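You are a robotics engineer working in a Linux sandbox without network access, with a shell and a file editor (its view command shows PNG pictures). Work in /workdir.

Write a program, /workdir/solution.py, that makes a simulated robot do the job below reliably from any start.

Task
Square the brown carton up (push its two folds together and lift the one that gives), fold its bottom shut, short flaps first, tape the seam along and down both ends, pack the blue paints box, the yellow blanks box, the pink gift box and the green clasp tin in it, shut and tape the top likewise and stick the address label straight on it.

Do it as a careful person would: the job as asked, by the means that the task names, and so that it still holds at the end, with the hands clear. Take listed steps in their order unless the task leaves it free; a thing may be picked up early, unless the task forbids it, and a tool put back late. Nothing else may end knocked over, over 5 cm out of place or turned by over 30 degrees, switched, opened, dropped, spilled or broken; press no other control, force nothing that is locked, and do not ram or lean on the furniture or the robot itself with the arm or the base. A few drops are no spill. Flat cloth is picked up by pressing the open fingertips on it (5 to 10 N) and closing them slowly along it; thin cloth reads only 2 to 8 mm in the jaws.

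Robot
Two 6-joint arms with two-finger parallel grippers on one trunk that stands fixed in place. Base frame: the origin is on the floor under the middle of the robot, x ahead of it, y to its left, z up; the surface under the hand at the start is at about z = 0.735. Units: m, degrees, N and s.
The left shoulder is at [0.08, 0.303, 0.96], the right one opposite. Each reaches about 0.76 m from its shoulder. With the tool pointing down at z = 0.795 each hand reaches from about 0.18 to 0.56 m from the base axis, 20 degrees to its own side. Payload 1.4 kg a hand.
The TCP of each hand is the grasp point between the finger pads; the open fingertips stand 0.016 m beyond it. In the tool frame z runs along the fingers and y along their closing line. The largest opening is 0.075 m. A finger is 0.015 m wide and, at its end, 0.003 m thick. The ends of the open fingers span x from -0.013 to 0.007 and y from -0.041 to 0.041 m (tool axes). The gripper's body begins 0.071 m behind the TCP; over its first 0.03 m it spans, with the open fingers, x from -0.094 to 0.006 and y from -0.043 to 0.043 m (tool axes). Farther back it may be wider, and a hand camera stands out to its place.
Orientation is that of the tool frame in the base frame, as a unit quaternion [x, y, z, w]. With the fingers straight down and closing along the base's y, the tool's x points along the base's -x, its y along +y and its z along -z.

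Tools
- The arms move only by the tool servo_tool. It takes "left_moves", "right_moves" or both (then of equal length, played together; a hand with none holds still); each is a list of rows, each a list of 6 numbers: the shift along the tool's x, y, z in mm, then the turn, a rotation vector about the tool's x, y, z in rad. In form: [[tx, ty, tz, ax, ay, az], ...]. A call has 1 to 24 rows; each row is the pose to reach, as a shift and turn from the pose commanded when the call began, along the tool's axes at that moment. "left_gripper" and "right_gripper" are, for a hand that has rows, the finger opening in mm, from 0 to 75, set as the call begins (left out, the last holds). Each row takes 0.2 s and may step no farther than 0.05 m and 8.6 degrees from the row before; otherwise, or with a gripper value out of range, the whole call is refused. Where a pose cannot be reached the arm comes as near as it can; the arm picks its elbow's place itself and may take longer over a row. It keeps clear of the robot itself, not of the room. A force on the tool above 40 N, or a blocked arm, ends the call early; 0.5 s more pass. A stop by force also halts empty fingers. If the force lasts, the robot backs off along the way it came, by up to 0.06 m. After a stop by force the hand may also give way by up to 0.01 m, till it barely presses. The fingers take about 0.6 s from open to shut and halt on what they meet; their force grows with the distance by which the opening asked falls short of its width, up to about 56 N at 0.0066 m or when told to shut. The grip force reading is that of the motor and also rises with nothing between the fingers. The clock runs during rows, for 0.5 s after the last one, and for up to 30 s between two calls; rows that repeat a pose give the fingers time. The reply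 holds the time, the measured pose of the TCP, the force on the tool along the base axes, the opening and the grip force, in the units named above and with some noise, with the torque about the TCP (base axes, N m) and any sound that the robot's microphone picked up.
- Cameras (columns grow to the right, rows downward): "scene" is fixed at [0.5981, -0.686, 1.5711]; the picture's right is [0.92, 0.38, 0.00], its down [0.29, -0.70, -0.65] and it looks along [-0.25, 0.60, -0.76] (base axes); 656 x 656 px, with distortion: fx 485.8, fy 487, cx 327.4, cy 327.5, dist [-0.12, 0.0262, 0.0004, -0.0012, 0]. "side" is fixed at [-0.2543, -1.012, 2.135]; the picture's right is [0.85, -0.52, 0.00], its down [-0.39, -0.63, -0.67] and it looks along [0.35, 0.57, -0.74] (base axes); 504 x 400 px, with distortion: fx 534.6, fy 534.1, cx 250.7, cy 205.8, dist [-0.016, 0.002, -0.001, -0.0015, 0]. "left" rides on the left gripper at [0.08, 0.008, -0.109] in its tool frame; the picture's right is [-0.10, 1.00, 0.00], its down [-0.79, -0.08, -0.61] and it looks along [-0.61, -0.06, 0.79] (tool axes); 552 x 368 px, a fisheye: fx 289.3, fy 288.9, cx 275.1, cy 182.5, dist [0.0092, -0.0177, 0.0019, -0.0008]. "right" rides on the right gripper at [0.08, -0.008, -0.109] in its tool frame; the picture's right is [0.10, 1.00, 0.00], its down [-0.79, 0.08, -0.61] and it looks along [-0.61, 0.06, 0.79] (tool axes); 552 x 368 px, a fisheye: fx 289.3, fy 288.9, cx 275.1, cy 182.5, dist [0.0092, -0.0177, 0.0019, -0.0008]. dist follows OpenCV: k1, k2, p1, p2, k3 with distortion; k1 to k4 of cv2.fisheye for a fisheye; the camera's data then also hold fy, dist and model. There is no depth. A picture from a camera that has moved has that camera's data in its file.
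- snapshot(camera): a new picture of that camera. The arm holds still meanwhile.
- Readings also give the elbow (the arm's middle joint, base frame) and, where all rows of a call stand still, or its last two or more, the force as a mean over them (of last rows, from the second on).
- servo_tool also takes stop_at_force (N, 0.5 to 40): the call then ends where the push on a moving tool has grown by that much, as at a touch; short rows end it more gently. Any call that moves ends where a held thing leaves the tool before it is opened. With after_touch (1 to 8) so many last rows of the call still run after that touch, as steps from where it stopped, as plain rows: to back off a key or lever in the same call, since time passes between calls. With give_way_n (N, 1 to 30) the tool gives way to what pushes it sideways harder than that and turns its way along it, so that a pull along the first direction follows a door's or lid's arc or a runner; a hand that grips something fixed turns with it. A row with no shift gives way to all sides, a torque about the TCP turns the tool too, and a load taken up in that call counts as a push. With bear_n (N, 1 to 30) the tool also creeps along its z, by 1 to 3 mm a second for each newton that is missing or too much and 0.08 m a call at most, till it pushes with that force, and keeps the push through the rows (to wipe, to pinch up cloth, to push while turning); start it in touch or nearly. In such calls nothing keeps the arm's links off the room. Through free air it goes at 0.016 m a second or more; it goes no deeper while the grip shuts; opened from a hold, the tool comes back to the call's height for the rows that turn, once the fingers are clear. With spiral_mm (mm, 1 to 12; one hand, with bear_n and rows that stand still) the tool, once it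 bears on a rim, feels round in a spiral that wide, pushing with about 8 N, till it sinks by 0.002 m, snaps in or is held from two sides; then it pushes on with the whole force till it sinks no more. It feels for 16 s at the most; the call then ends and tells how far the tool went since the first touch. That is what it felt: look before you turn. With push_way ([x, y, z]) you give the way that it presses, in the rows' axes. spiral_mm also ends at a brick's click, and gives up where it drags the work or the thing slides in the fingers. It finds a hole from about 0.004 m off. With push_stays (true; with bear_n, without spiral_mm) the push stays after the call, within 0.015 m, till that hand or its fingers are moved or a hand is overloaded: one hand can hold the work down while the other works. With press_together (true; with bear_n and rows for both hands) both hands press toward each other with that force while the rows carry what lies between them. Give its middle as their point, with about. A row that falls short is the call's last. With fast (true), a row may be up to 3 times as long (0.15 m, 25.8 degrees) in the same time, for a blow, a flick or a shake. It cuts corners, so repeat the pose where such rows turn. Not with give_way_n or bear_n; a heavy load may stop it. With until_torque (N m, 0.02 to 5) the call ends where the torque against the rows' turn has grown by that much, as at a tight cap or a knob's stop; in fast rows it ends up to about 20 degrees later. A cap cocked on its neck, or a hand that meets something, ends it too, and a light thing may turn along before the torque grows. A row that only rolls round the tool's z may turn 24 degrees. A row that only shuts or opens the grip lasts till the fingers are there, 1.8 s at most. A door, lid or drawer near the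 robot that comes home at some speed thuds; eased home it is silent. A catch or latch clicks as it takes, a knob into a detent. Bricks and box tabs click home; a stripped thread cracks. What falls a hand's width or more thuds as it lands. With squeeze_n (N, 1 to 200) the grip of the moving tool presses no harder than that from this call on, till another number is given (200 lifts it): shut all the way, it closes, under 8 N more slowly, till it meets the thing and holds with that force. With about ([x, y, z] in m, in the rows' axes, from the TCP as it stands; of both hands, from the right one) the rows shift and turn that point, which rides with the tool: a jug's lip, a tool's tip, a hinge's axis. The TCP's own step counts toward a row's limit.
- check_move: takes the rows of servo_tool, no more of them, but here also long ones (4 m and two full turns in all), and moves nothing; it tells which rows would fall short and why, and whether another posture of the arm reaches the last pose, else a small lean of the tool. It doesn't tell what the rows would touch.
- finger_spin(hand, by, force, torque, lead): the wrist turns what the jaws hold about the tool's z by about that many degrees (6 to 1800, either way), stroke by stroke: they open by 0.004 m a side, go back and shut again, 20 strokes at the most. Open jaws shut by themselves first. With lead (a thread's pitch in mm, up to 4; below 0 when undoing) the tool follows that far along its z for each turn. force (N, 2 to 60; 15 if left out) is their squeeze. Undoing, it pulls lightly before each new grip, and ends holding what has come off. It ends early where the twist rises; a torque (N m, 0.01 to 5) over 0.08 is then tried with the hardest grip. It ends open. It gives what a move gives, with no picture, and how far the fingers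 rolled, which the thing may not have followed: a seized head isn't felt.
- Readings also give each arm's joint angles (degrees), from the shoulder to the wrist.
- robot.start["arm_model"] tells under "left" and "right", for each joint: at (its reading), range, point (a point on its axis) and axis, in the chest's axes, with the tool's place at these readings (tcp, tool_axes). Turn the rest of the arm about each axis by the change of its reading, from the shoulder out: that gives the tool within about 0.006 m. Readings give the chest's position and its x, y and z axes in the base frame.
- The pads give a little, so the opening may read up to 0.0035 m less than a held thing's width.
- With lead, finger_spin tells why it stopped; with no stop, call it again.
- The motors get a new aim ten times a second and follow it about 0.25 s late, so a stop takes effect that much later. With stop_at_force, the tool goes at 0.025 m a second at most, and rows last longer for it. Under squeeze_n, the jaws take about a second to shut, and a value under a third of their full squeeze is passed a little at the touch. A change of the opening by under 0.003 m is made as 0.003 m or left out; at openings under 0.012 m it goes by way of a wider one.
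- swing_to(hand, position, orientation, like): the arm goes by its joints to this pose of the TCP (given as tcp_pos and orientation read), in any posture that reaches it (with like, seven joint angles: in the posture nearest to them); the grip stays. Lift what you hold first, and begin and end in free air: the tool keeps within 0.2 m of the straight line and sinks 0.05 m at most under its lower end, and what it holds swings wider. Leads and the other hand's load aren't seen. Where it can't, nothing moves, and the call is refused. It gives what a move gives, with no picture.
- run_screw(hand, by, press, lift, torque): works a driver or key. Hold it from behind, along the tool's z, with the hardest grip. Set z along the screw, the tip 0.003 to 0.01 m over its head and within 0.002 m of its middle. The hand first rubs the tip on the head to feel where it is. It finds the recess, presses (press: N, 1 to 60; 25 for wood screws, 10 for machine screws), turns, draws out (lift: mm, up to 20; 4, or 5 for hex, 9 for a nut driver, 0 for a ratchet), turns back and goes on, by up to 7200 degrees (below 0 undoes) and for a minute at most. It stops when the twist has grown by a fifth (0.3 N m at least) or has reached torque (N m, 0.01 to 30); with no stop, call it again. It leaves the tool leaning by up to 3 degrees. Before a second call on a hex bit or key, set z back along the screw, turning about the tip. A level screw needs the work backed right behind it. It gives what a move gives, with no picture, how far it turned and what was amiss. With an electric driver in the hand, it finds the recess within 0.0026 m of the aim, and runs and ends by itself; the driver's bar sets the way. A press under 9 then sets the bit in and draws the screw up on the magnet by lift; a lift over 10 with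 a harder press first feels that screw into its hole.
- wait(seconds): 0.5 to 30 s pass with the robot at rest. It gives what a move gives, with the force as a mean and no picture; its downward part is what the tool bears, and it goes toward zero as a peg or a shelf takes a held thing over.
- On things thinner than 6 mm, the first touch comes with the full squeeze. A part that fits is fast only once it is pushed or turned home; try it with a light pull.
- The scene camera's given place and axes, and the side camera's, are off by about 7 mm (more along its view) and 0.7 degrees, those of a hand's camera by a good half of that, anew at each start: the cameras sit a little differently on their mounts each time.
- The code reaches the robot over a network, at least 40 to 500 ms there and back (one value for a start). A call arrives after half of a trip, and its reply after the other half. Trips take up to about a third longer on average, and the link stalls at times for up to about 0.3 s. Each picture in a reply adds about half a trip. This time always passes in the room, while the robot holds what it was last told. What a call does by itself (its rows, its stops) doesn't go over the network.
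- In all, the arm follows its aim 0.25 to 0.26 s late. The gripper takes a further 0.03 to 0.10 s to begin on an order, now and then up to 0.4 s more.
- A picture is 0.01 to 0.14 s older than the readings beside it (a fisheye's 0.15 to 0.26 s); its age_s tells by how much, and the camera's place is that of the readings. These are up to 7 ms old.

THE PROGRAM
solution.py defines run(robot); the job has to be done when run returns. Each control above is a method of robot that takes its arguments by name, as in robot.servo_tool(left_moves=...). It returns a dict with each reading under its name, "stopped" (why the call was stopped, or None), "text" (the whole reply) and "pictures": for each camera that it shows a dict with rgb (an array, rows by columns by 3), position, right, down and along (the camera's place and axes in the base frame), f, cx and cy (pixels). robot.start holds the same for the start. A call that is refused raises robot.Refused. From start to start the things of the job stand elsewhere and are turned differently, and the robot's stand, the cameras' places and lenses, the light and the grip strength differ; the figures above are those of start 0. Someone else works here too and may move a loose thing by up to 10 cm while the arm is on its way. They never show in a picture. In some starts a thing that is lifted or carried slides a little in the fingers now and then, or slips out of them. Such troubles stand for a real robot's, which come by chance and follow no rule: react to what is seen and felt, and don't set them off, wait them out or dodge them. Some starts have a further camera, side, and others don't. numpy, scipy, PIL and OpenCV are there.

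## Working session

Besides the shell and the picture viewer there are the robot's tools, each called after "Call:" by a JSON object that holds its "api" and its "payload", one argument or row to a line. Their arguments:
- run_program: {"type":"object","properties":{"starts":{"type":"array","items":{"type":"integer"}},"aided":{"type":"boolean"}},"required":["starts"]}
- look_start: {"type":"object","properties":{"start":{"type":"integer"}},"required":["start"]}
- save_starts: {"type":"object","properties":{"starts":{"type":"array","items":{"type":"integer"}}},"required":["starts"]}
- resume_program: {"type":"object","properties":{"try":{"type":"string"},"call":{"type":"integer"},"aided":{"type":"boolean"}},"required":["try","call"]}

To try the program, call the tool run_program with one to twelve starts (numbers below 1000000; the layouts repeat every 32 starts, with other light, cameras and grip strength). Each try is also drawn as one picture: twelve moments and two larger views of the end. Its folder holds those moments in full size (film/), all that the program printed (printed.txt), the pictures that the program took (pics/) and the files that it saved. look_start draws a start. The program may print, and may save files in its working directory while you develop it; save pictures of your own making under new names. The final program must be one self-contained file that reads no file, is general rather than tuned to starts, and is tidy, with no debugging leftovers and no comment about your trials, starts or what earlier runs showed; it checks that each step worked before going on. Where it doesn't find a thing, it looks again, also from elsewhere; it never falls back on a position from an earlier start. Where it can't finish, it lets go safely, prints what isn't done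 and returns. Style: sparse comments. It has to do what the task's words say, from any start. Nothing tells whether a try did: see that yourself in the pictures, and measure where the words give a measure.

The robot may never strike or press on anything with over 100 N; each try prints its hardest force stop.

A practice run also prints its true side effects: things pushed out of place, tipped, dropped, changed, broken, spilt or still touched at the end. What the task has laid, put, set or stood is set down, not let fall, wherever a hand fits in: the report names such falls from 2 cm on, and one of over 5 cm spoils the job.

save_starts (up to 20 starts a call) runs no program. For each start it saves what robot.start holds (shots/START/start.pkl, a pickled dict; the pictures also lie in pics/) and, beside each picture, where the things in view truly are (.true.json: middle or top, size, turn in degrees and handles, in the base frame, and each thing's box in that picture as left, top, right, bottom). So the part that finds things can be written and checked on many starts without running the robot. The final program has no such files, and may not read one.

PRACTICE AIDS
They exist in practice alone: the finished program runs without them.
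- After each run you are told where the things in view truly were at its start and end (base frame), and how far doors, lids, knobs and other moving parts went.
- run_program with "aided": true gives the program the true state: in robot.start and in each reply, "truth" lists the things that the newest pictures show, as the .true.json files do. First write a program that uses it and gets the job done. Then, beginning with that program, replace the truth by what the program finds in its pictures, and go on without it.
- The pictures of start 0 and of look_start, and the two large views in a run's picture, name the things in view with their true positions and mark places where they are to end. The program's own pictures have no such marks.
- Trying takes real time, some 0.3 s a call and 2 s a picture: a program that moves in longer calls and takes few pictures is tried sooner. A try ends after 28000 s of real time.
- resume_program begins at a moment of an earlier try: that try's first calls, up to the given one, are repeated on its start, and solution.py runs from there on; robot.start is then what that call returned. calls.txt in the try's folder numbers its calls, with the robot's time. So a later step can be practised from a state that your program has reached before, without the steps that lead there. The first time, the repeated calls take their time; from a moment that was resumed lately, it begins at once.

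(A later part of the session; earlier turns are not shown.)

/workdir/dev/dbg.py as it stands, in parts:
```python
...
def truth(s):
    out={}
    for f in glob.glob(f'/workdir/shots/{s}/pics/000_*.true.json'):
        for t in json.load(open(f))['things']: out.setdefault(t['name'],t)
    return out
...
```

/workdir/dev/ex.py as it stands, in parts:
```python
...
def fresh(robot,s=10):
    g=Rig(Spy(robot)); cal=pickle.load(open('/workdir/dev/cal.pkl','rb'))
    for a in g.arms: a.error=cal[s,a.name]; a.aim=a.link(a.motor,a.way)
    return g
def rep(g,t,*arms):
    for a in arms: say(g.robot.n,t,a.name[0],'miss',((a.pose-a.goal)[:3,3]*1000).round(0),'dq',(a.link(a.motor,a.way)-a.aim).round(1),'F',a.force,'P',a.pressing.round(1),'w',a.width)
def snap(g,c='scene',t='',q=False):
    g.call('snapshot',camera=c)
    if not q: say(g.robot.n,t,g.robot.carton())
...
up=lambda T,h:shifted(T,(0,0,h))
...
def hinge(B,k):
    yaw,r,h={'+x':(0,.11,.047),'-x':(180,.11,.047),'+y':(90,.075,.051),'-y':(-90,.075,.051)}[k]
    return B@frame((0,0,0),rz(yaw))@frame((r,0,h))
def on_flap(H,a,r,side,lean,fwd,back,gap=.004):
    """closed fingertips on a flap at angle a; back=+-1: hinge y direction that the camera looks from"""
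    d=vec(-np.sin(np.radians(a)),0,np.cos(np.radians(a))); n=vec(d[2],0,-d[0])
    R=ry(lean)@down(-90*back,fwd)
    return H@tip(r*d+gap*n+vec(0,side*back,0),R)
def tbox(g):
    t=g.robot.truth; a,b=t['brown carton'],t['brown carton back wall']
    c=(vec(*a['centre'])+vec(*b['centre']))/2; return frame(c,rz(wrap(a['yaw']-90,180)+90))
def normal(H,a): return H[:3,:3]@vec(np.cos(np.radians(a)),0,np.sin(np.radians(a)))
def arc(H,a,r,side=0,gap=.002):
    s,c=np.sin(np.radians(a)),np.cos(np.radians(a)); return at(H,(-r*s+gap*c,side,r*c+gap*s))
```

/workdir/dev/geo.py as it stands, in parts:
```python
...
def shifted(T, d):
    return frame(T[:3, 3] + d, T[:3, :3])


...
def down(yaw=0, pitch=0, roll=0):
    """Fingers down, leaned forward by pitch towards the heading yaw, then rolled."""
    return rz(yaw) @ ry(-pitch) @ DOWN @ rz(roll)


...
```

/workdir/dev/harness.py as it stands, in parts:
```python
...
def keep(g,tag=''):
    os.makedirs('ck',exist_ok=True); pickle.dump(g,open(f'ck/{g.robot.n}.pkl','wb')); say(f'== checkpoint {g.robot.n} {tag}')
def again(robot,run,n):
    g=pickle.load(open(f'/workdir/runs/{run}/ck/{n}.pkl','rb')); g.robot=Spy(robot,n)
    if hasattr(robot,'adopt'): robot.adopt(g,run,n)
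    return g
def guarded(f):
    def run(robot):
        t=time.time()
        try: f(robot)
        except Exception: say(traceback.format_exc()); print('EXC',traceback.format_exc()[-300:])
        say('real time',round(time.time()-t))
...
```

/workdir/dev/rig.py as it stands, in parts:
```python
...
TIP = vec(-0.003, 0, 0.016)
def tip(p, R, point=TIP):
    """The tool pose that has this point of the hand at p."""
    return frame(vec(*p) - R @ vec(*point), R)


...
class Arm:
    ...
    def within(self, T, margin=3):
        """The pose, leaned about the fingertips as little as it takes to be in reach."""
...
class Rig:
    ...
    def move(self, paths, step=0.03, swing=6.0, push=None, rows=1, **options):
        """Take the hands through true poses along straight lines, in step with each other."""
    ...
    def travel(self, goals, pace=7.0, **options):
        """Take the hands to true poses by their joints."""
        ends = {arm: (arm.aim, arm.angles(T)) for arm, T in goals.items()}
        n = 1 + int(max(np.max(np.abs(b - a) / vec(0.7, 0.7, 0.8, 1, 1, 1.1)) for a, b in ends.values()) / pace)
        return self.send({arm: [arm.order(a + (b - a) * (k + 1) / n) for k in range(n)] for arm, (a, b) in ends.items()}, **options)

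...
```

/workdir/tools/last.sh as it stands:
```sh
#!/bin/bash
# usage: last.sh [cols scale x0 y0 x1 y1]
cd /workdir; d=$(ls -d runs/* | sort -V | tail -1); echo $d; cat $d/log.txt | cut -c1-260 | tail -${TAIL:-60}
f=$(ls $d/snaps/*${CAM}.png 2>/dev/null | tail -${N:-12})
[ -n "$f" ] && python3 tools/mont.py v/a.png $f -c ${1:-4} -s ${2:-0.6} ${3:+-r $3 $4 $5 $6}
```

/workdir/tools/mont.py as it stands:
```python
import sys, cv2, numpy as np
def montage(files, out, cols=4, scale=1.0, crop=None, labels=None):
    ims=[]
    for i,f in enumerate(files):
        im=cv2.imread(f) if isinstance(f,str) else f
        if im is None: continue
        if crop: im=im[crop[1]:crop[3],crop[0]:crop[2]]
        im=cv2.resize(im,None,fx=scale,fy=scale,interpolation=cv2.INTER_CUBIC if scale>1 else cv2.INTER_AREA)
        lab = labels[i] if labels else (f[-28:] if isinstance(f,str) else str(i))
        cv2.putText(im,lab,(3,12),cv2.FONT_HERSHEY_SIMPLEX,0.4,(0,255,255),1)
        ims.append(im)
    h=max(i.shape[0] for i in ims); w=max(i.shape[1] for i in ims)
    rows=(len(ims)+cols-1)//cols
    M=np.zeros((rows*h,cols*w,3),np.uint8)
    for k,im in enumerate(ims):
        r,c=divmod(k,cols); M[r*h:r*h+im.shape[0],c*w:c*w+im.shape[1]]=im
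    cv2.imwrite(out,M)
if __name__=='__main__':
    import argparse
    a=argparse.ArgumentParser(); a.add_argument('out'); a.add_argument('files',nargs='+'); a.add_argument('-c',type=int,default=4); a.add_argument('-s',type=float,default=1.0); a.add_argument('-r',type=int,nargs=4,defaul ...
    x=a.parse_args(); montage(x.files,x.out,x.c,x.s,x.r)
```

View /workdir/v/a.png

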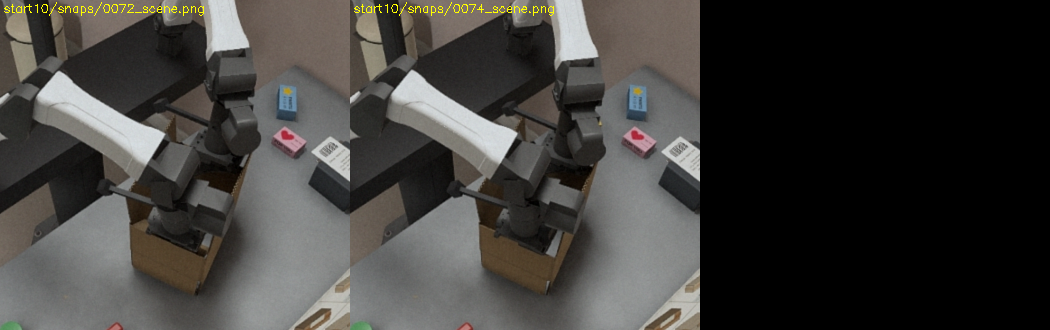

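```bash
cd /workdir; sed -i "s|if hasattr(robot,'adopt')|if type(robot).__name__=='Dry'|; s|print('EXC',traceback.format_exc()\[-300:\])|print('EXC',traceback.format_exc()[-600 if type(robot).__name__=='Dry' else -90:])|" dev/harness.py; python3 tools/dry.py
```

```text
dry seconds 16.400000000000002
```

Call:
{"api": "resume_program", "payload": {
  "try": "025_start10",
  "call": 70,
  "aided": true
}}

```text
start 10: the program ran to its end; ended at 123 s after 19 calls; force stops 0; side effects: order right bottom is still touched; order front bottom is still touched; picture: runs/028_start10/film.png
truly, at the start (base frame, m): brown carton middle [0.423, 0.124, 0.737], turned -90.0 degrees; blue paints box middle [0.332, 0.482, 0.754], turned -51.0 degrees; brown carton inside top [0.378, 0.124, 0.813], turned -90.0 degrees; yellow blanks box middle [0.291, 0.311, 0.752], turned 64.0 degrees; pink gift box middle [0.424, 0.381, 0.749], turned 3.0 degrees; green clasp tin middle [0.391, -0.422, 0.752], turned -113.0 degrees; address label middle [0.558, 0.384, 0.81], turned -90.0 degrees; brown carton back bottom flap middle [0.334, -0.026, 0.746], turned to 0.0 degrees (shut 90.0, open 0.0); brown carton back wall middle [0.423, -0.026, 0.746], turned to 178.0 degrees (shut 90.0, open 0.0); brown carton right wall middle [0.423, -0.061, 0.739], turned to 2.0 degrees (shut 90.0, open 0.0); brown carton front bottom flap middle [0.334, 0.124, 0.737], turned to 0.0 degrees (shut 90.0, open 0.0); brown carton left bottom flap middle [0.338, 0.159, 0.743], turned to 0.0 degrees (shut 90.0, open 0.0); brown carton back top flap middle [0.512, -0.026, 0.746], turned to 0.0 degrees (shut 90.0, open 0.0); brown carton left wall middle [0.423, 0.159, 0.743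], turned to 2.0 degrees (shut 90.0, open 0.0); red tape gun middle [0.446, -0.252, 0.764], turned 2.0 degrees; brown carton front top flap middle [0.512, 0.124, 0.737], turned to 0.0 degrees (shut 90.0, open 0.0)
truly, at the end (base frame, m): brown carton middle [0.538, 0.05, 0.861], turned 141.0 degrees; blue paints box middle [0.332, 0.482, 0.754], turned -51.0 degrees; brown carton inside top [0.489, -0.009, 0.906], turned 141.0 degrees; yellow blanks box middle [0.291, 0.311, 0.752], turned 64.0 degrees; pink gift box middle [0.424, 0.381, 0.749], turned 3.0 degrees; green clasp tin middle [0.391, -0.422, 0.752], turned -113.0 degrees; address label middle [0.558, 0.384, 0.81], turned -90.0 degrees; brown carton right bottom flap middle [0.432, 0.038, 0.911], turned to 86.4 degrees (shut 90.0, open 0.0); brown carton front bottom flap middle [0.537, 0.05, 0.95], turned to 1.5 degrees (shut 90.0, open 0.0); brown carton back bottom flap middle [0.439, -0.069, 0.95], turned to -1.6 degrees (shut 90.0, open 0.0); brown carton right wall middle [0.402, 0.062, 0.861], turned to 89.6 degrees (shut 90.0, open 0.0); brown carton left bottom flap middle [0.547, -0.056, 0.918], turned to 75.1 degrees (shut 90.0, open 0.0); brown carton back wall middle [0.44, -0.068, 0.861], turned to 90.4 degrees (shut 90.0, open 0.0); brown carton right top flap middle [0.403, 0.062, 0.777], turned to -0.0 degrees (shut 90.0, open 0.0); brown carton front top flap middle [0.537, 0.05, 0.773], turned to 1.6 degrees (shut 90.0, open 0.0); brown carton left wall middle [0.575, -0.08, 0.861], turned to 89.6 degrees (shut 90.0, open 0.0)
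truly, parts that move: brown carton back bottom flap turns from 90 (shut) to 0 (open) degrees: 0 at the start, -6.2 to 1.8 on the way, -1.6 at the end; brown carton back wall turns from 90 (shut) to 0 (open) degrees: 178 at the start, 89.4 to 178 on the way, 90.4 at the end; brown carton right wall turns from 90 (shut) to 0 (open) degrees: 2 at the start, 2 to 90.6 on the way, 89.6 at the end; brown carton front bottom flap turns from 90 (shut) to 0 (open) degrees: 0 at the start, -1.5 to 11.7 on the way, 1.5 at the end; brown carton left bottom flap turns from 90 (shut) to 0 (open) degrees: 0 at the start, 0 to 143.1 on the way, 75.1 at the end; brown carton back top flap turns from 90 (shut) to 0 (open) degrees: 0 at the start, -7.7 to 1.3 on the way, -4.5 at the end; brown carton left wall turns from 90 (shut) to 0 (open) degrees: 2 at the start, 2 to 90.1 on the way, 89.6 at the end; brown carton front top flap turns from 90 (shut) to 0 (open) degrees: 0 at the start, 0 to 8.8 on the way, 1.6 at the end
```

```bash
cd /workdir; N=8 CAM=scene tools/last.sh 4 0.9 190 110 540 440
```

```text
runs/028_start10
71 142 l miss [-3.  7. -2.] dq [ 0.1  0.2 -0.2  1.5  0.9  1.7] F [-3.4  1.3 -0.1] P [-0.6  1.6 -2.1] w 0.0
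71 142 r miss [ 2. -2.  1.] dq [-0.2  0.6 -1.2  0.9 -1.   1.5] F [-7.2 -1.2  0.6] P [ 1.2 -1.7 -3.1] w 0.0
72  C[0.521, 0.017, 0.861] y114 t90 bbfk=-6.2 btfk=0.8 bwk=92.4 fbf=-1.5 lbf=143.1 ltf=1.1 lw=87.6 rbf=146.5 rtf=-0 rw=87.6
75  C[0.517, 0.016, 0.861] y114 t90 bbfk=-6.1 btfk=1.3 bwk=92.4 fbf=-1.5 lbf=75.2 ltf=1.1 lw=87.6 rbf=77.2 rtf=-0 rw=87.6
== checkpoint 75 
78  C[0.517, 0.016, 0.861] y114 t90 bbfk=-6.1 btfk=1.3 bwk=92.4 fbf=-1.5 ftf=0.2 in[0.447, -0.015, 0.906] y114 lbf=75.2 lw=87.6 rbf=77.2 rtf=-0 rw=87.6
79 10 l miss [ 7.  7. -0.] dq [ 0.5  0.1 -0.3 -0.2  2.3 -1.1] F [6.4 1.1 0.4] P [-1.8 -1.4  0.2] w 0.0506
79 10 r miss [-2. -4. -9.] dq [-0.   0.7  0.2  1.1  0.1 -1.4] F [-4.9 -2.9 -2.1] P [0.7 0.3 1.2] w 0.0
80  C[0.535, 0.036, 0.861] y137 t90 bbfk=-0.3 btfk=1.2 bwk=91.7 fbf=4.3 in[0.483, -0.02, 0.906] y137 lbf=75.3 lw=88.3 rbf=77.1 rtf=-0 rw=88.3
81 30 l miss [13. 12.  4.] dq [ 1.  -0.5 -0.1 -1.1  3.3 -1. ] F [7.5 3.  2. ] P [-3.1 -3.7 -2.1] w 0.0509
81 30 r miss [-13. -20. -29.] dq [-0.3  1.1  1.5  4.4 -0.8 -1.8] F [-6.2 -6.6 -0.4] P [2.4 2.2 1.1] w 0.0
82  C[0.531, 0.043, 0.861] y140 t90 bbfk=0.5 btfk=1.1 bwk=89.9 fbf=11.5 in[0.481, -0.016, 0.906] y140 lbf=75.6 lw=90.1 rbf=77.1 rtf=-0 rw=90.1
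83 60 l miss [33. 21. 22.] dq [ 2.2 -1.7 -0.6 -3.6  5.9 -0.2] F [8.9 7.4 7.6] P [-2.5 -8.2 -9. ] w 0.0511
83 60 r miss [-13. -18. -15.] dq [-0.2 -0.4  0.2  6.2 -0.5 -1.6] F [-9.4 -5.1 12.5] P [ 6.5  4.9 -6.7] w 0.0
84  C[0.535, 0.048, 0.861] y140 t90 bbfk=1.7 btfk=-4.4 bwk=89.9 fbf=11.7 in[0.486, -0.01, 0.906] y140 lbf=75.7 lw=90.1 rbf=77.1 rtf=-0 rw=90.1
85 90 l miss [48. 27. 19.] dq [ 2.6 -0.3 -1.  -5.6  9.  -0.3] F [4.1 6.  8.7] P [-6.4 -5.2 -5.6] w 0.0511
85 90 r miss [ -8. -12.  -5.] dq [-0.2 -1.1 -0.   4.7 -0.  -2.1] F [-8.8 -5.3 15.2] P [ 5.9  4.7 -8.4] w 0.0
86  C[0.539, 0.052, 0.861] y140 t90 bbfk=-1.1 btfk=-7.7 bwk=89.9 fbf=11.4 in[0.49, -0.007, 0.905] y140 lbf=75.3 lw=90.1 rbf=77.2 rtf=-0 rw=90.1
== checkpoint 86 
  [87] servo_tool stopped in row 2 (left hand): the arm was blocked (hand on something outside); the commanded pose is now the measured one []
89  C[0.538, 0.05, 0.861] y141 t90 bbfk=-1.6 btfk=-4.5 bwk=90.4 fbf=1.5 ftf=1.6 in[0.489, -0.009, 0.906] y141 lbf=75.1 lw=89.6 rbf=86.4 rtf=-0 rw=89.6
== checkpoint 89 
real time 30
```

View /workdir/v/a.png

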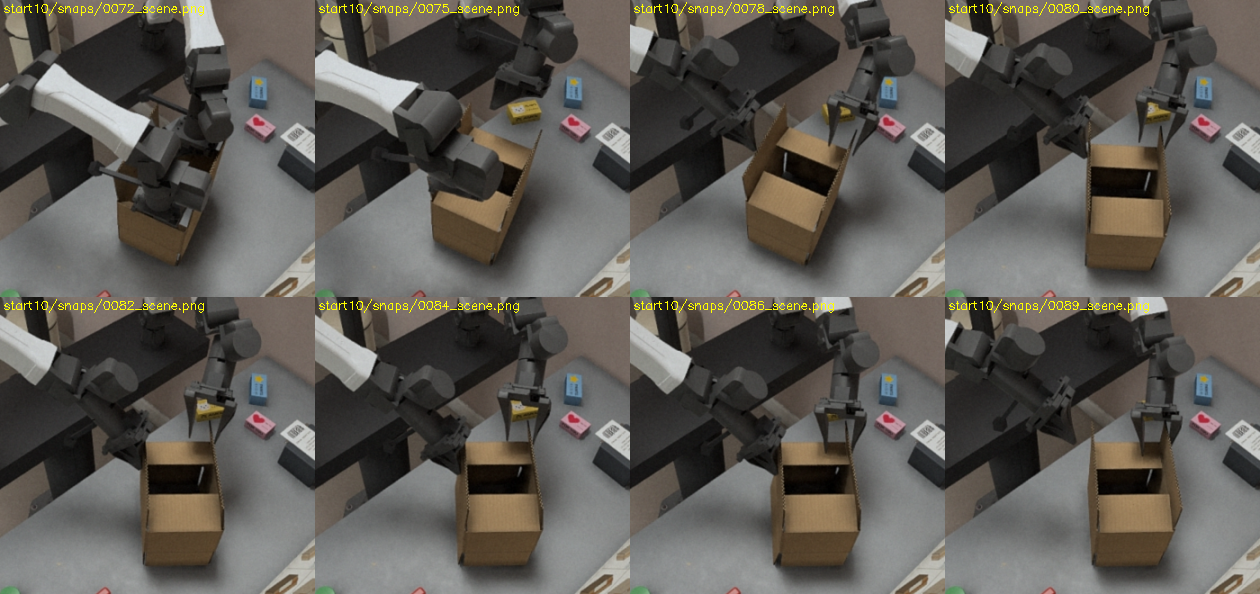

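```bash
cd /workdir; cat > solution.py <<'E'
import sys; sys.path.insert(0,'/workdir/dev')
from ex import *
@guarded
def run(robot):
    g=again(robot,'025_start10',70); L,R=g.arms; O=vec(0,0,0)
    B=tbox(g); HS={L:hinge(B,'+x'),R:hinge(B,'-x')}
    def short(a,r=.06,lean=25,gap=.003): return {L:on_flap(HS[L],a,r,.025,lean,0,1,gap),R:on_flap(HS[R],a,r,.025,lean,5,-1,gap)}
    for a,l in ((150,8),(172,-10)):
        g.move(short(a,.058,l),step=.008,push={k:-4.5*normal(H,a) for k,H in HS.items()}); rep(g,a,L,R); snap(g)
    g.move(short(110,.05,15),step=.015,push={L:O,R:O}); g.move({a:a.within(T) for a,T in short(80,.03,25,gap=.085).items()}); snap(g); keep(g)
    B=tbox(g); HN,HF=hinge(B,'+y'),hinge(B,'-y')
    def long(a,gap=.003,h=0):
        r=np.interp(a,(45,90),(.055,.045))
        return {L:up(tip(arc(HF,a,r,0,gap),B[:3,:3]@rx(22)@down(180,50)),h),R:up(tip(arc(HN,a,r,0,gap),HN[:3,:3]@down(180,50)),h)}
    g.travel(long(0,.025,.05),right_gripper=70); g.move(long(0,.025)); snap(g)
    for a in (15,40,65,90):
        g.move(long(a),step=.008,push={L:-normal(HF,a)*a/22,R:-normal(HN,a)*a/22}); rep(g,a,L,R); snap(g)
    g.move(long(40,.02),push={L:O,R:O},step=.015); snap(g); keep(g)
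    B=tbox(g); hold=lambda h:B@tip((.055,0,.053+h),down(180,55))
    g.move({R:shifted(R.goal,(-.05,-.10,.04)),L:up(L.goal,.03)}); g.move({L:hold(.07)},left_gripper=72); g.move({L:hold(.035)},step=.01)
    g.move({L:hold(0)},push={L:vec(0,0,-10)},step=.008); rep(g,'hold',L); snap(g); keep(g)
E
python3 tools/dry.py
```

```text
dry seconds 23.200000000000003
```

Call:
{"api": "resume_program", "payload": {
  "try": "025_start10",
  "call": 70,
  "aided": true
}}

```text
start 10: the program ran to its end; ended at 131 s after 25 calls; force stops 0; side effects: order is still touched; order front bottom is still touched; picture: runs/029_start10/film.png
truly, at the start (base frame, m): brown carton middle [0.423, 0.124, 0.737], turned -90.0 degrees; blue paints box middle [0.332, 0.482, 0.754], turned -51.0 degrees; brown carton inside top [0.378, 0.124, 0.813], turned -90.0 degrees; yellow blanks box middle [0.291, 0.311, 0.752], turned 64.0 degrees; pink gift box middle [0.424, 0.381, 0.749], turned 3.0 degrees; green clasp tin middle [0.391, -0.422, 0.752], turned -113.0 degrees; address label middle [0.558, 0.384, 0.81], turned -90.0 degrees; brown carton back bottom flap middle [0.334, -0.026, 0.746], turned to 0.0 degrees (shut 90.0, open 0.0); brown carton back wall middle [0.423, -0.026, 0.746], turned to 178.0 degrees (shut 90.0, open 0.0); brown carton right wall middle [0.423, -0.061, 0.739], turned to 2.0 degrees (shut 90.0, open 0.0); brown carton front bottom flap middle [0.334, 0.124, 0.737], turned to 0.0 degrees (shut 90.0, open 0.0); brown carton left bottom flap middle [0.338, 0.159, 0.743], turned to 0.0 degrees (shut 90.0, open 0.0); brown carton back top flap middle [0.512, -0.026, 0.746], turned to 0.0 degrees (shut 90.0, open 0.0); brown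 carton left wall middle [0.423, 0.159, 0.743], turned to 2.0 degrees (shut 90.0, open 0.0); red tape gun middle [0.446, -0.252, 0.764], turned 2.0 degrees; brown carton front top flap middle [0.512, 0.124, 0.737], turned to 0.0 degrees (shut 90.0, open 0.0)
truly, at the end (base frame, m): brown carton middle [0.468, 0.007, 0.901], turned 118.0 degrees; blue paints box middle [0.332, 0.482, 0.754], turned -51.0 degrees; brown carton inside top [0.391, -0.034, 0.917], turned 118.0 degrees; yellow blanks box middle [0.291, 0.311, 0.752], turned 64.0 degrees; pink gift box middle [0.424, 0.381, 0.749], turned 3.0 degrees; green clasp tin middle [0.391, -0.422, 0.752], turned -113.0 degrees; address label middle [0.558, 0.384, 0.81], turned -90.0 degrees; brown carton front bottom flap middle [0.431, -0.013, 0.978], turned to 19.9 degrees (shut 90.0, open 0.0); brown carton back bottom flap middle [0.312, -0.07, 0.932], turned to 1.4 degrees (shut 90.0, open 0.0); brown carton right bottom flap middle [0.353, 0.033, 0.915], turned to 94.6 degrees (shut 90.0, open 0.0); brown carton right wall middle [0.35, 0.074, 0.875], turned to 87.4 degrees (shut 90.0, open 0.0); brown carton left bottom flap middle [0.426, -0.095, 0.917], turned to 94.1 degrees (shut 90.0, open 0.0); brown carton front top flap middle [0.494, 0.022, 0.817], turned to 0.8 degrees (shut 90.0, open 0.0); brown carton back wall middle [0.338, -0.056, 0.848], turned to 92.6 degrees (shut 90.0, open 0.0); brown carton left wall middle [0.456, -0.123, 0.875], turned to 87.4 degrees (shut 90.0, open 0.0); brown carton right top flap middle [0.375, 0.089, 0.795], turned to -0.8 degrees (shut 90.0, open 0.0)
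truly, parts that move: brown carton back bottom flap turns from 90 (shut) to 0 (open) degrees: 0 at the start, -6.2 to 6.9 on the way, 1.4 at the end; brown carton back wall turns from 90 (shut) to 0 (open) degrees: 178 at the start, 87.6 to 178 on the way, 92.6 at the end; brown carton right wall turns from 90 (shut) to 0 (open) degrees: 2 at the start, 2 to 92.4 on the way, 87.4 at the end; brown carton front bottom flap turns from 90 (shut) to 0 (open) degrees: 0 at the start, -1.5 to 23.3 on the way, 19.9 at the end; brown carton left bottom flap turns from 90 (shut) to 0 (open) degrees: 0 at the start, 0 to 172 on the way, 94.1 at the end; brown carton back top flap turns from 90 (shut) to 0 (open) degrees: 0 at the start, -11.6 to 1.3 on the way, 0.2 at the end; brown carton left wall turns from 90 (shut) to 0 (open) degrees: 2 at the start, 2 to 92.4 on the way, 87.4 at the end; brown carton front top flap turns from 90 (shut) to 0 (open) degrees: 0 at the start, 0 to 12.8 on the way, 0.8 at the end
```

```bash
cd /workdir; N=8 CAM=scene tools/last.sh 4 0.9 190 110 540 440
```

```text
runs/029_start10
71 150 l miss [-5. 11. -3.] dq [ 0.3 -0.   0.4  1.8  1.4  1.3] F [-3.3  1.3  0.5] P [-1.1  2.  -2.1] w 0.0
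71 150 r miss [ 4. -7. -0.] dq [-0.5  0.8 -1.5  1.3 -1.8  1.2] F [-6.8 -0.9  0. ] P [ 1.4 -1.7 -3.4] w 0.0
72  C[0.52, 0.018, 0.861] y114 t90 bbfk=-6.2 btfk=0.9 bwk=91.9 fbf=-1.5 lbf=156.6 ltf=1.1 lw=88.1 rbf=157.7 rtf=-0 rw=88.1
73 172 l miss [-3.  4.  2.] dq [ 0.1 -0.4  0.6  0.8  0.3 -0.4] F [-3.4  1.3 -0.7] P [-1.5  3.4 -0.8] w 0.0
73 172 r miss [ 1. -1.  8.] dq [-0.5 -0.  -1.8  2.   0.4  0.9] F [-2.7  2.2  1.3] P [ 2.1 -2.8 -3.3] w 0.0
74  C[0.517, 0.021, 0.862] y114 t90 bbfk=-6 btfk=0.9 bwk=91.1 fbf=-1.5 lbf=172 ltf=1.1 lw=88.9 rbf=172 rtf=-0 rw=88.9
77  C[0.515, 0.016, 0.861] y114 t90 bbfk=-6 btfk=1.2 bwk=91.5 fbf=-1.4 lbf=94.6 ltf=1.1 lw=88.5 rbf=95.2 rtf=-0 rw=88.5
== checkpoint 77 
80  C[0.515, 0.016, 0.861] y114 t90 bbfk=-6 btfk=1.3 bwk=91.5 fbf=-0.7 ftf=0.1 in[0.445, -0.015, 0.906] y114 lbf=94.6 lw=88.5 rbf=95.2 rtf=-0 rw=88.5
81 15 l miss [19. 10. -4.] dq [ 1.   0.4 -0.1 -2.7  3.  -0.7] F [10.4  0.7  1. ] P [-3.7 -1.4  0.5] w 0.0
81 15 r miss [ -7.  -2. -11.] dq [ 0.2  0.5  0.5  1.3  1.2 -1.2] F [-5.6 -4.6 -1.6] P [ 0.6 -0.5  1.9] w 0.0706
82  C[0.523, 0.02, 0.861] y117 t90 bbfk=1.7 btfk=1.1 bwk=92.6 fbf=5.3 ftf=0.1 in[0.455, -0.015, 0.906] y117 lbf=94.6 lw=87.4 rbf=95.2 rw=87.4
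83 40 l miss [34. 16.  5.] dq [ 1.9 -0.3 -0.2 -5.   4.5  0.3] F [11.9  3.4  2.9] P [-6.  -3.3 -1.8] w 0.0
83 40 r miss [-22. -13. -27.] dq [ 0.5  0.8  1.3  5.4  1.4 -1. ] F [-10.4  -5.8  -1. ] P [4.5 1.3 1.2] w 0.0706
84  C[0.525, 0.021, 0.861] y118 t90 bbfk=6.9 btfk=0.3 bwk=92.6 fbf=11.6 ftf=1.2 in[0.457, -0.014, 0.906] y118 lbf=94.6 lw=87.4 rbf=95.2 rw=87.4
85 65 l miss [46. 21. 18.] dq [ 2.6 -1.2 -0.8 -6.3  5.5  0.5] F [9.8 4.2 6.3] P [-6.1 -5.3 -5.6] w 0.0
85 65 r miss [-29. -18. -24.] dq [ 0.5 -0.1  0.8  8.4  1.6 -1. ] F [-9.3 -4.   8.9] P [ 8.5  4.2 -4.5] w 0.0704
86  C[0.529, 0.024, 0.861] y118 t90 bbfk=3.2 btfk=-3.3 bwk=92.6 fbf=16.4 ftf=4.8 in[0.461, -0.012, 0.906] y118 lbf=94.6 lw=87.4 rbf=95.2 rw=87.4
87 90 l miss [58. 20. 25.] dq [ 2.6 -1.3 -1.3 -8.4  7.3  0.3] F [6.6 6.3 9.2] P [-6.7 -3.6 -6.2] w 0.0
87 90 r miss [-21. -13.  -7.] dq [ 0.5 -1.4 -0.2  7.5  1.2 -2. ] F [-10.7  -4.4  14.7] P [ 10.    5.7 -10.7] w 0.0704
88  C[0.539, 0.029, 0.86] y118 t90 bbfk=1.6 btfk=-11.6 bwk=92.6 fbf=23.3 ftf=12.8 in[0.472, -0.007, 0.905] y118 lbf=94.6 lw=87.4 rbf=95.2 rtf=-0 rw=87.4
90  C[0.522, 0.03, 0.88] y113 t97 bbfk=5.2 btfk=0.2 bwk=87.6 fbf=10.8 ftf=0.8 in[0.447, -0.002, 0.914] y113 lbf=94.2 lw=92.4 rbf=94.8 rtf=-0 rw=92.4
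== checkpoint 90 
94 hold l miss [30.  2. 32.] dq [ 1.1 -1.4 -1.3 -5.4  1.9  1.3] F [ 2.4  4.4 18. ] P [ -0.2  -3.4 -14.5] w 0.0716
95  C[0.468, 0.007, 0.901] y118 t110 bbfk=1.4 bwk=92.6 fbf=19.8 ftf=0.8 in[0.391, -0.034, 0.917] y118 lbf=94.1 lw=87.4 rbf=94.6 rtf=-0.8 rw=87.4
== checkpoint 95 
real time 42
```

View /workdir/v/a.png

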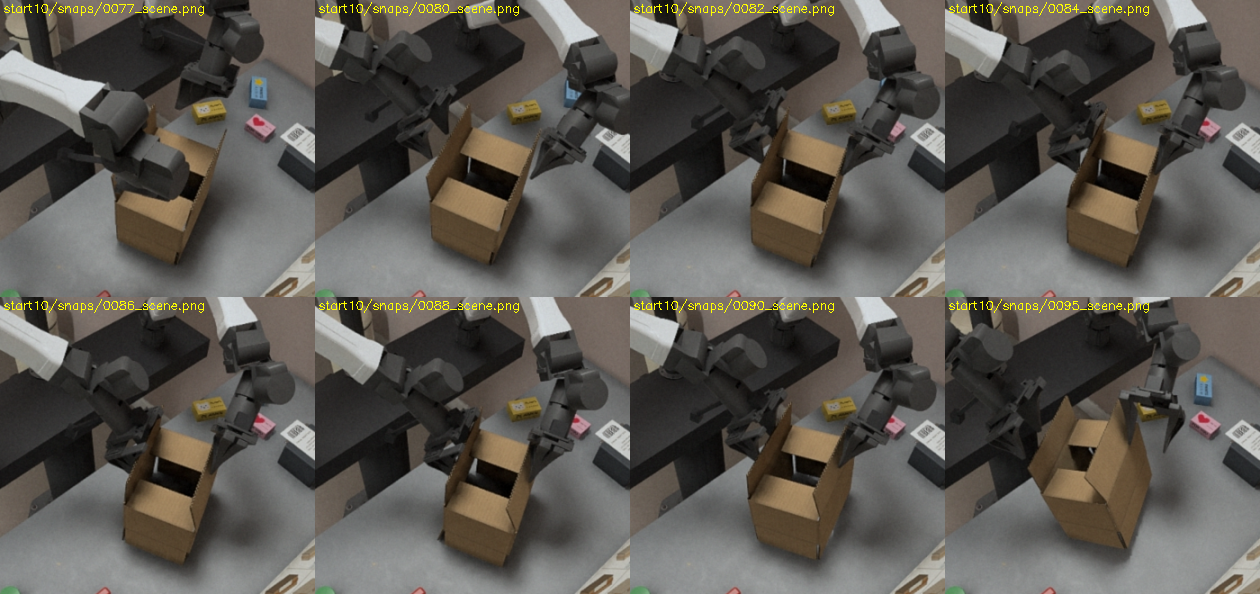

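```bash
cd /workdir; cat > solution.py <<'E'
import sys; sys.path.insert(0,'/workdir/dev')
from ex import *
@guarded
def run(robot):
    g=again(robot,'029_start10',77); L,R=g.arms; O=vec(0,0,0)
    B=tbox(g); H={R:hinge(B,'+y'),L:hinge(B,'-y')}
    def long(a,gap=.003,h=0):
        r=np.interp(a,(45,90),(.06,.05))
        return {L:up(tip(arc(H[L],a,r,0,gap),B[:3,:3]@rx(22)@down(180,50)),h),R:up(tip(arc(H[R],a,r,0,gap),H[R][:3,:3]@down(180,np.interp(a,(0,90),(70,50)))),h)}
    g.travel(long(0,.025,.05),right_gripper=70); g.move(long(0,.025)); g.move(long(0),step=.008)
    F=4.5
    for a in (12,25,40,55,72,90):
        g.move(long(a),step=.008,rows=2,push={k:-normal(H[k],a)*F for k in H}); rep(g,(a,F),L,R); snap(g)
        lag=np.mean([(k.pose-k.goal)[:3,3]@normal(H[k],a) for k in H]); F=np.clip(F+lag*150,2,9)
    g.move(long(40,.02),push={L:O,R:O},step=.015); snap(g); keep(g)
    if g.robot.truth['brown carton front bottom flap']['now']<35: return
    B=tbox(g); hold=lambda h:B@tip((.055,0,.053+h),down(180,55))
    g.move({R:shifted(R.goal,(-.05,-.10,.04)),L:up(L.goal,.03)}); g.move({L:hold(.07)},left_gripper=72); g.move({L:hold(.035)},step=.01)
    g.move({L:hold(0)},push={L:vec(0,0,-12)},step=.008); rep(g,'hold',L); snap(g); keep(g)
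E
python3 tools/dry.py
```

```text
dry seconds 14.4
```

Call:
{"api": "resume_program", "payload": {
  "try": "029_start10",
  "call": 77,
  "aided": true
}}

```text
start 10: the program ran to its end; ended at 128 s after 17 calls; force stops 0; side effects: none; picture: runs/030_start10/film.png
truly, at the start (base frame, m): brown carton middle [0.423, 0.124, 0.737], turned -90.0 degrees; blue paints box middle [0.332, 0.482, 0.754], turned -51.0 degrees; brown carton inside top [0.378, 0.124, 0.813], turned -90.0 degrees; yellow blanks box middle [0.291, 0.311, 0.752], turned 64.0 degrees; pink gift box middle [0.424, 0.381, 0.749], turned 3.0 degrees; green clasp tin middle [0.391, -0.422, 0.752], turned -113.0 degrees; address label middle [0.558, 0.384, 0.81], turned -90.0 degrees; brown carton back bottom flap middle [0.334, -0.026, 0.746], turned to 0.0 degrees (shut 90.0, open 0.0); brown carton back wall middle [0.423, -0.026, 0.746], turned to 178.0 degrees (shut 90.0, open 0.0); brown carton right wall middle [0.423, -0.061, 0.739], turned to 2.0 degrees (shut 90.0, open 0.0); brown carton front bottom flap middle [0.334, 0.124, 0.737], turned to 0.0 degrees (shut 90.0, open 0.0); brown carton left bottom flap middle [0.338, 0.159, 0.743], turned to 0.0 degrees (shut 90.0, open 0.0); brown carton back top flap middle [0.512, -0.026, 0.746], turned to 0.0 degrees (shut 90.0, open 0.0); brown carton left wall middle [0.423, 0.159, 0.743], turned to 2.0 degrees (shut 90.0, open 0.0); red tape gun middle [0.446, -0.252, 0.764], turned 2.0 degrees; brown carton front top flap middle [0.512, 0.124, 0.737], turned to 0.0 degrees (shut 90.0, open 0.0)
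truly, at the end (base frame, m): brown carton middle [0.558, 0.033, 0.861], turned 113.0 degrees; blue paints box middle [0.332, 0.482, 0.754], turned -51.0 degrees; brown carton inside top [0.487, 0.002, 0.906], turned 113.0 degrees; yellow blanks box middle [0.291, 0.311, 0.752], turned 64.0 degrees; pink gift box middle [0.424, 0.381, 0.749], turned 3.0 degrees; green clasp tin middle [0.391, -0.422, 0.752], turned -113.0 degrees; address label middle [0.558, 0.384, 0.81], turned -90.0 degrees; brown carton back bottom flap middle [0.415, -0.022, 0.95], turned to 1.5 degrees (shut 90.0, open 0.0); brown carton front bottom flap middle [0.538, 0.025, 0.944], turned to 33.6 degrees (shut 90.0, open 0.0); brown carton right bottom flap middle [0.455, 0.073, 0.905], turned to 95.1 degrees (shut 90.0, open 0.0); brown carton left bottom flap middle [0.517, -0.062, 0.905], turned to 94.5 degrees (shut 90.0, open 0.0); brown carton back wall middle [0.414, -0.022, 0.861], turned to 92.6 degrees (shut 90.0, open 0.0); brown carton right wall middle [0.441, 0.108, 0.861], turned to 87.4 degrees (shut 90.0, open 0.0); brown carton left wall middle [0.53, -0.097, 0.861], turned to 87.4 degrees (shut 90.0, open 0.0); brown carton back top flap middle [0.414, -0.022, 0.773], turned to -0.2 degrees (shut 90.0, open 0.0); brown carton front top flap middle [0.557, 0.032, 0.773], turned to 1.7 degrees (shut 90.0, open 0.0)
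truly, parts that move: brown carton back bottom flap turns from 90 (shut) to 0 (open) degrees: 0 at the start, -6.2 to 10.5 on the way, 1.5 at the end; brown carton back wall turns from 90 (shut) to 0 (open) degrees: 178 at the start, 91.1 to 178 on the way, 92.6 at the end; brown carton right wall turns from 90 (shut) to 0 (open) degrees: 2 at the start, 2 to 88.9 on the way, 87.4 at the end; brown carton front bottom flap turns from 90 (shut) to 0 (open) degrees: 0 at the start, -1.5 to 59.3 on the way, 33.6 at the end; brown carton left bottom flap turns from 90 (shut) to 0 (open) degrees: 0 at the start, 0 to 172 on the way, 94.5 at the end; brown carton back top flap turns from 90 (shut) to 0 (open) degrees: 0 at the start, -2.3 to 1.3 on the way, -0.2 at the end; brown carton left wall turns from 90 (shut) to 0 (open) degrees: 2 at the start, 2 to 88.9 on the way, 87.4 at the end; brown carton front top flap turns from 90 (shut) to 0 (open) degrees: 0 at the start, 0 to 2.7 on the way, 1.7 at the end
```

```bash
cd /workdir; N=8 CAM=scene tools/last.sh 4 0.9 190 110 540 440
```

```text
runs/030_start10
81 (12, 4.5) l miss [ 7.  3. -4.] dq [ 0.4  0.5 -0.1 -1.   1.1 -0.6] F [11.6  0.7  2.5] P [-5.2 -2.1 -0.4] w 0.0
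81 (12, 4.5) r miss [-3.  0. -9.] dq [ 0.1  0.8 -0.2  1.5  1.  -0.3] F [-7.3 -4.9 -0.6] P [2.5 0.2 1.5] w 0.0706
82  C[0.517, 0.017, 0.861] y116 t90 bbfk=9.5 btfk=1.2 bwk=92.6 fbf=9.8 ftf=0.1 in[0.447, -0.016, 0.906] y116 lbf=94.6 lw=87.4 rbf=95.2 rtf=-0 rw=87.4
83 (25, np.float64(5.047102899363375)) l miss [16.  8. -2.] dq [ 1.   0.2  0.2 -2.8  2.  -0.3] F [11.   3.   3.2] P [-6.6 -3.1 -2.2] w 0.0
83 (25, np.float64(5.047102899363375)) r miss [-15.  -5. -26.] dq [0.5 1.  0.8 4.3 1.3 1.3] F [-9.8 -6.  -0.6] P [6.7 1.8 0.1] w 0.0706
84  C[0.519, 0.018, 0.861] y115 t90 bbfk=8.7 btfk=0.1 bwk=92.6 fbf=13.7 ftf=1.6 in[0.449, -0.015, 0.906] y115 lbf=94.6 lw=87.4 rbf=95.2 rw=87.4
85 (40, np.float64(6.452243311229562)) l miss [16.  8. -1.] dq [ 0.9 -0.   0.3 -2.8  2.6 -0.5] F [9.4 2.5 2.7] P [-6.9 -3.1 -3.8] w 0.0
85 (40, np.float64(6.452243311229562)) r miss [-26. -16. -42.] dq [0.2 1.4 1.4 7.7 2.2 1.3] F [-11.1  -6.    0.4] P [6.5 2.3 0.6] w 0.0704
86  C[0.522, 0.019, 0.861] y115 t90 bbfk=1.5 btfk=-1.9 bwk=92.6 fbf=34.5 ftf=2.7 in[0.452, -0.014, 0.906] y115 lbf=94.5 lw=87.4 rbf=95.2 rw=87.4
87 (55, np.float64(7.099424310633402)) l miss [-10.  -3. -11.] dq [-1.1  0.5  0.7  1.2  1.4 -1.3] F [ 3.  -1.7  1.3] P [-3.3  1.4 -1.9] w 0.0
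87 (55, np.float64(7.099424310633402)) r miss [-19. -12. -32.] dq [0.1 1.6 0.5 6.2 1.5 1.4] F [-2.2 -2.7  0.5] P [ 4.3  1.6 -1.4] w 0.0706
88  C[0.543, 0.026, 0.861] y115 t90 bbfk=1.5 btfk=-1.7 bwk=92.3 fbf=39 ftf=1.2 in[0.473, -0.006, 0.906] y115 lbf=94.5 lw=87.7 rbf=95.1 rtf=-0 rw=87.7
89 (72, np.float64(4.93651040662481)) l miss [-15.   2. -15.] dq [-0.9  0.6  0.5  3.5  1.9 -1.5] F [ 6.3 -0.8  4. ] P [ 0.2  1.  -0.6] w 0.0
89 (72, np.float64(4.93651040662481)) r miss [-12.  -6. -19.] dq [-0.2  0.9  0.6  3.   1.6  1.5] F [-5.  -3.5  2.7] P [ 0.3 -0.  -0.6] w 0.0704
90  C[0.553, 0.033, 0.861] y115 t90 bbfk=1.5 btfk=-1.8 bwk=92.6 fbf=54.4 in[0.483, 0.001, 0.906] y115 lbf=94.5 lw=87.4 rbf=95.1 rtf=-0 rw=87.4
91 (90, np.float64(2.5545383624367455)) l miss [-4.  2. -4.] dq [-0.5 -0.3  0.4  0.9  2.2 -1.8] F [-2.2  0.9  5.7] P [ 0.   1.3 -0.1] w 0.0
91 (90, np.float64(2.5545383624367455)) r miss [-6. -1. -4.] dq [-0.   0.   0.   1.6  0.8  1.7] F [-4.  -3.1  3.5] P [ 0.7  0.4 -2. ] w 0.0704
92  C[0.561, 0.034, 0.861] y113 t90 bbfk=1.5 btfk=-2.3 bwk=92.6 fbf=59.3 in[0.49, 0.004, 0.906] y113 lbf=94.5 lw=87.4 rbf=95.1 rtf=-0 rw=87.4
94  C[0.558, 0.033, 0.861] y113 t90 bbfk=1.5 btfk=-0.2 bwk=92.6 fbf=33.6 ftf=1.7 in[0.487, 0.002, 0.906] y113 lbf=94.5 lw=87.4 rbf=95.1 rtf=-0 rw=87.4
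== checkpoint 94 
real time 19
```

View /workdir/v/a.png

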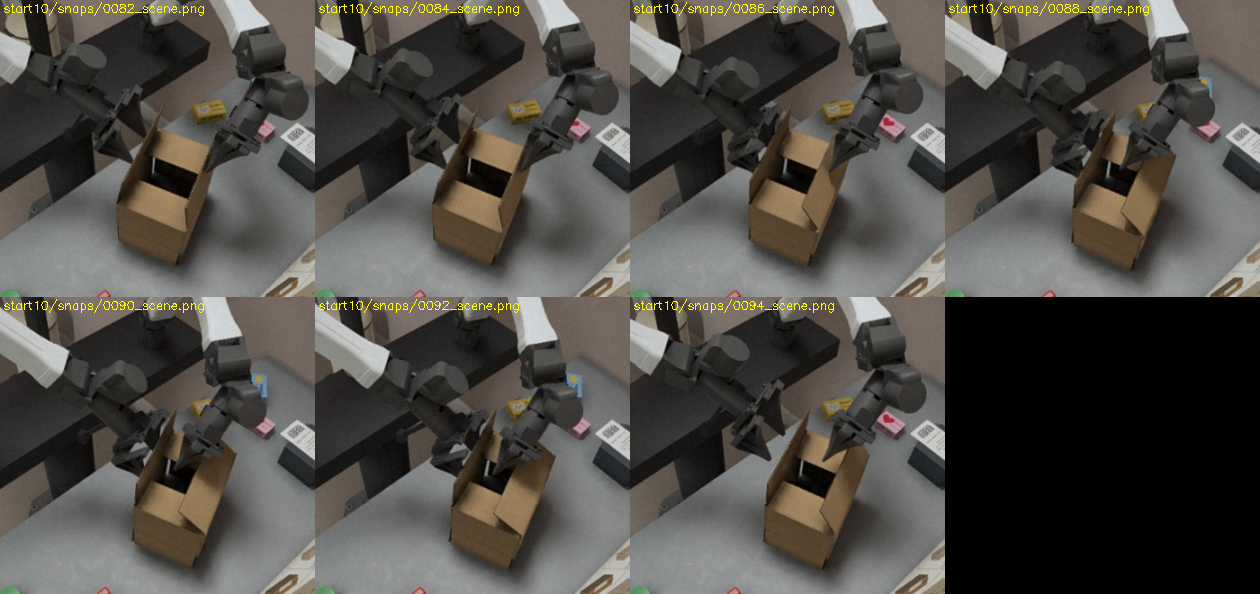

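```bash
cd /workdir; cat >> dev/ex.py <<'E'
def flap_angle(H,arm):
    p=at(inv(H),at(arm.pose,arm.contact)); return np.degrees(np.arctan2(-p[0],p[2])),np.hypot(p[0],p[2])
E
cat > solution.py <<'E'
import sys; sys.path.insert(0,'/workdir/dev')
from ex import *
@guarded
def run(robot):
    g=again(robot,'029_start10',77); L,R=g.arms; O=vec(0,0,0); Z=vec(0,0,1)
    B=tbox(g); H={R:hinge(B,'+y'),L:hinge(B,'-y')}; Y=B[:3,1]
    def near(a,gap=.002,r=.06): return tip(arc(H[R],a,r,.012,gap),H[R][:3,:3]@down(180,np.interp(a,(0,90),(70,45))))
    def far(a,w,r=.05,gap=.002): return tip(arc(H[L],a,r,.062,gap),B[:3,:3]@down(180,55),(-.003,w/2,.016))
    g.travel({L:up(far(0,0,gap=0),.06),R:up(near(0,.025),.05)},right_gripper=70,left_gripper=60); g.move({L:far(0,0,gap=0),R:near(0,.025)})
    g.move({R:near(0),L:L.goal},step=.008,left_gripper=0); snap(g); keep(g)
    for F in (4,6,8,10):
        g.move({R:near(18),L:L.goal},rows=2,push={R:-Y*F-Z,L:Y*F-Z*2}); rep(g,F,L,R); snap(g)
        closed=((L.pose-L.goal)[:3,3]-(R.pose-R.goal)[:3,3])@Y; say(closed)
        if closed>0.005: break
    for a in (40,65,90):
        f=-normal(H[R],a)*3; g.move({R:near(a,r=.055),L:L.goal},step=.008,push={R:f,L:-Y*(f@Y)-Z}); rep(g,a,L,R); snap(g)
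    g.move({R:R.goal,L:L.goal},rows=2,push={R:-Z*12,L:O},left_gripper=60); rep(g,'pin',L,R); snap(g); keep(g)
    L.contact=vec(-.003,.03,.016); g.move({L:far(0,.06,.06)},step=.01)
    for F in (4,6,8,10):
        g.move({R:R.goal,L:far(18,.06,.06)},rows=2,push={L:Y*F-Z,R:-Y*F*.7-Z*12}); rep(g,F,L,R); snap(g)
        closed=((L.pose-L.goal)[:3,3]-(R.pose-R.goal)[:3,3])@Y; say(closed)
        if closed>0.005: break
    for a,r in ((40,.055),(65,.05),(90,.045)):
        f=-normal(H[L],a)*3; g.move({R:R.goal,L:far(a,.06,r)},step=.008,push={L:f,R:-Y*(f@Y)*.5-Z*8}); rep(g,a,L,R); snap(g)
    L.contact=TIP; g.move({R:R.goal,L:L.goal},rows=2,push={L:-Z*10,R:O})
    g.move({R:shifted(R.goal,(-.02,-.10,.06))}); rep(g,'hold',L); snap(g); keep(g)
E
python3 tools/dry.py
```

```text
dry seconds 21.0
```

Call:
{"api": "resume_program", "payload": {
  "try": "029_start10",
  "call": 77,
  "aided": true
}}

```text
start 10: the program ran to its end; ended at 144 s after 38 calls; force stops 0; side effects: order is still touched; order right bottom is still touched; order front bottom is still touched; picture: runs/031_start10/film.png
truly, at the start (base frame, m): brown carton middle [0.423, 0.124, 0.737], turned -90.0 degrees; blue paints box middle [0.332, 0.482, 0.754], turned -51.0 degrees; brown carton inside top [0.378, 0.124, 0.813], turned -90.0 degrees; yellow blanks box middle [0.291, 0.311, 0.752], turned 64.0 degrees; pink gift box middle [0.424, 0.381, 0.749], turned 3.0 degrees; green clasp tin middle [0.391, -0.422, 0.752], turned -113.0 degrees; address label middle [0.558, 0.384, 0.81], turned -90.0 degrees; brown carton back bottom flap middle [0.334, -0.026, 0.746], turned to 0.0 degrees (shut 90.0, open 0.0); brown carton back wall middle [0.423, -0.026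, 0.746], turned to 178.0 degrees (shut 90.0, open 0.0); brown carton right wall middle [0.423, -0.061, 0.739], turned to 2.0 degrees (shut 90.0, open 0.0); brown carton front bottom flap middle [0.334, 0.124, 0.737], turned to 0.0 degrees (shut 90.0, open 0.0); brown carton left bottom flap middle [0.338, 0.159, 0.743], turned to 0.0 degrees (shut 90.0, open 0.0); brown carton back top flap middle [0.512, -0.026, 0.746], turned to 0.0 degrees (shut 90.0, open 0.0); brown carton left wall middle [0.423, 0.159, 0.743], turned to 2.0 degrees (shut 90.0, open 0.0); red tape gun middle [0.446, -0.252, 0.764], turned 2.0 degrees; brown carton front top flap middle [0.512, 0.124, 0.737], turned to 0.0 degrees (shut 90.0, open 0.0)
truly, at the end (base frame, m): brown carton middle [0.489, 0.009, 0.862], turned 122.0 degrees; blue paints box middle [0.332, 0.482, 0.754], turned -51.0 degrees; brown carton inside top [0.424, -0.032, 0.906], turned 122.0 degrees; yellow blanks box middle [0.291, 0.311, 0.752], turned 64.0 degrees; pink gift box middle [0.424, 0.381, 0.749], turned 3.0 degrees; green clasp tin middle [0.391, -0.422, 0.752], turned -113.0 degrees; address label middle [0.558, 0.384, 0.81], turned -90.0 degrees; brown carton right bottom flap middle [0.378, 0.039, 0.884], turned to 129.5 degrees (shut 90.0, open 0.0); brown carton right wall middle [0.363, 0.064, 0.861], turned to 88.1 degrees (shut 90.0, open 0.0); brown carton back bottom flap middle [0.383, -0.053, 0.935], turned to 53.3 degrees (shut 90.0, open 0.0); brown carton front bottom flap middle [0.485, 0.007, 0.95], turned to 7.1 degrees (shut 90.0, open 0.0); brown carton left bottom flap middle [0.464, -0.092, 0.905], turned to 94.5 degrees (shut 90.0, open 0.0); brown carton right top flap middle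 [0.363, 0.064, 0.776], turned to -0.0 degrees (shut 90.0, open 0.0); brown carton back wall middle [0.357, -0.069, 0.861], turned to 91.9 degrees (shut 90.0, open 0.0); brown carton left wall middle [0.483, -0.125, 0.862], turned to 88.1 degrees (shut 90.0, open 0.0); brown carton front top flap middle [0.49, 0.01, 0.773], turned to -2.2 degrees (shut 90.0, open 0.0)
truly, parts that move: brown carton back bottom flap turns from 90 (shut) to 0 (open) degrees: 0 at the start, -6 to 90.5 on the way, 53.3 at the end; brown carton back wall turns from 90 (shut) to 0 (open) degrees: 178 at the start, 91.5 to 178 on the way, 91.9 at the end; brown carton right wall turns from 90 (shut) to 0 (open) degrees: 2 at the start, 2 to 88.5 on the way, 88.1 at the end; brown carton front bottom flap turns from 90 (shut) to 0 (open) degrees: 0 at the start, -1.4 to 22.4 on the way, 7.1 at the end; brown carton left bottom flap turns from 90 (shut) to 0 (open) degrees: 0 at the start, 0 to 94.6 on the way, 94.5 at the end; brown carton back top flap turns from 90 (shut) to 0 (open) degrees: 0 at the start, -0.8 to 5.5 on the way, 4.2 at the end; brown carton left wall turns from 90 (shut) to 0 (open) degrees: 2 at the start, 2 to 88.5 on the way, 88.1 at the end; brown carton front top flap turns from 90 (shut) to 0 (open) degrees: 0 at the start, -2.2 to 3.3 on the way, -2.2 at the end
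```

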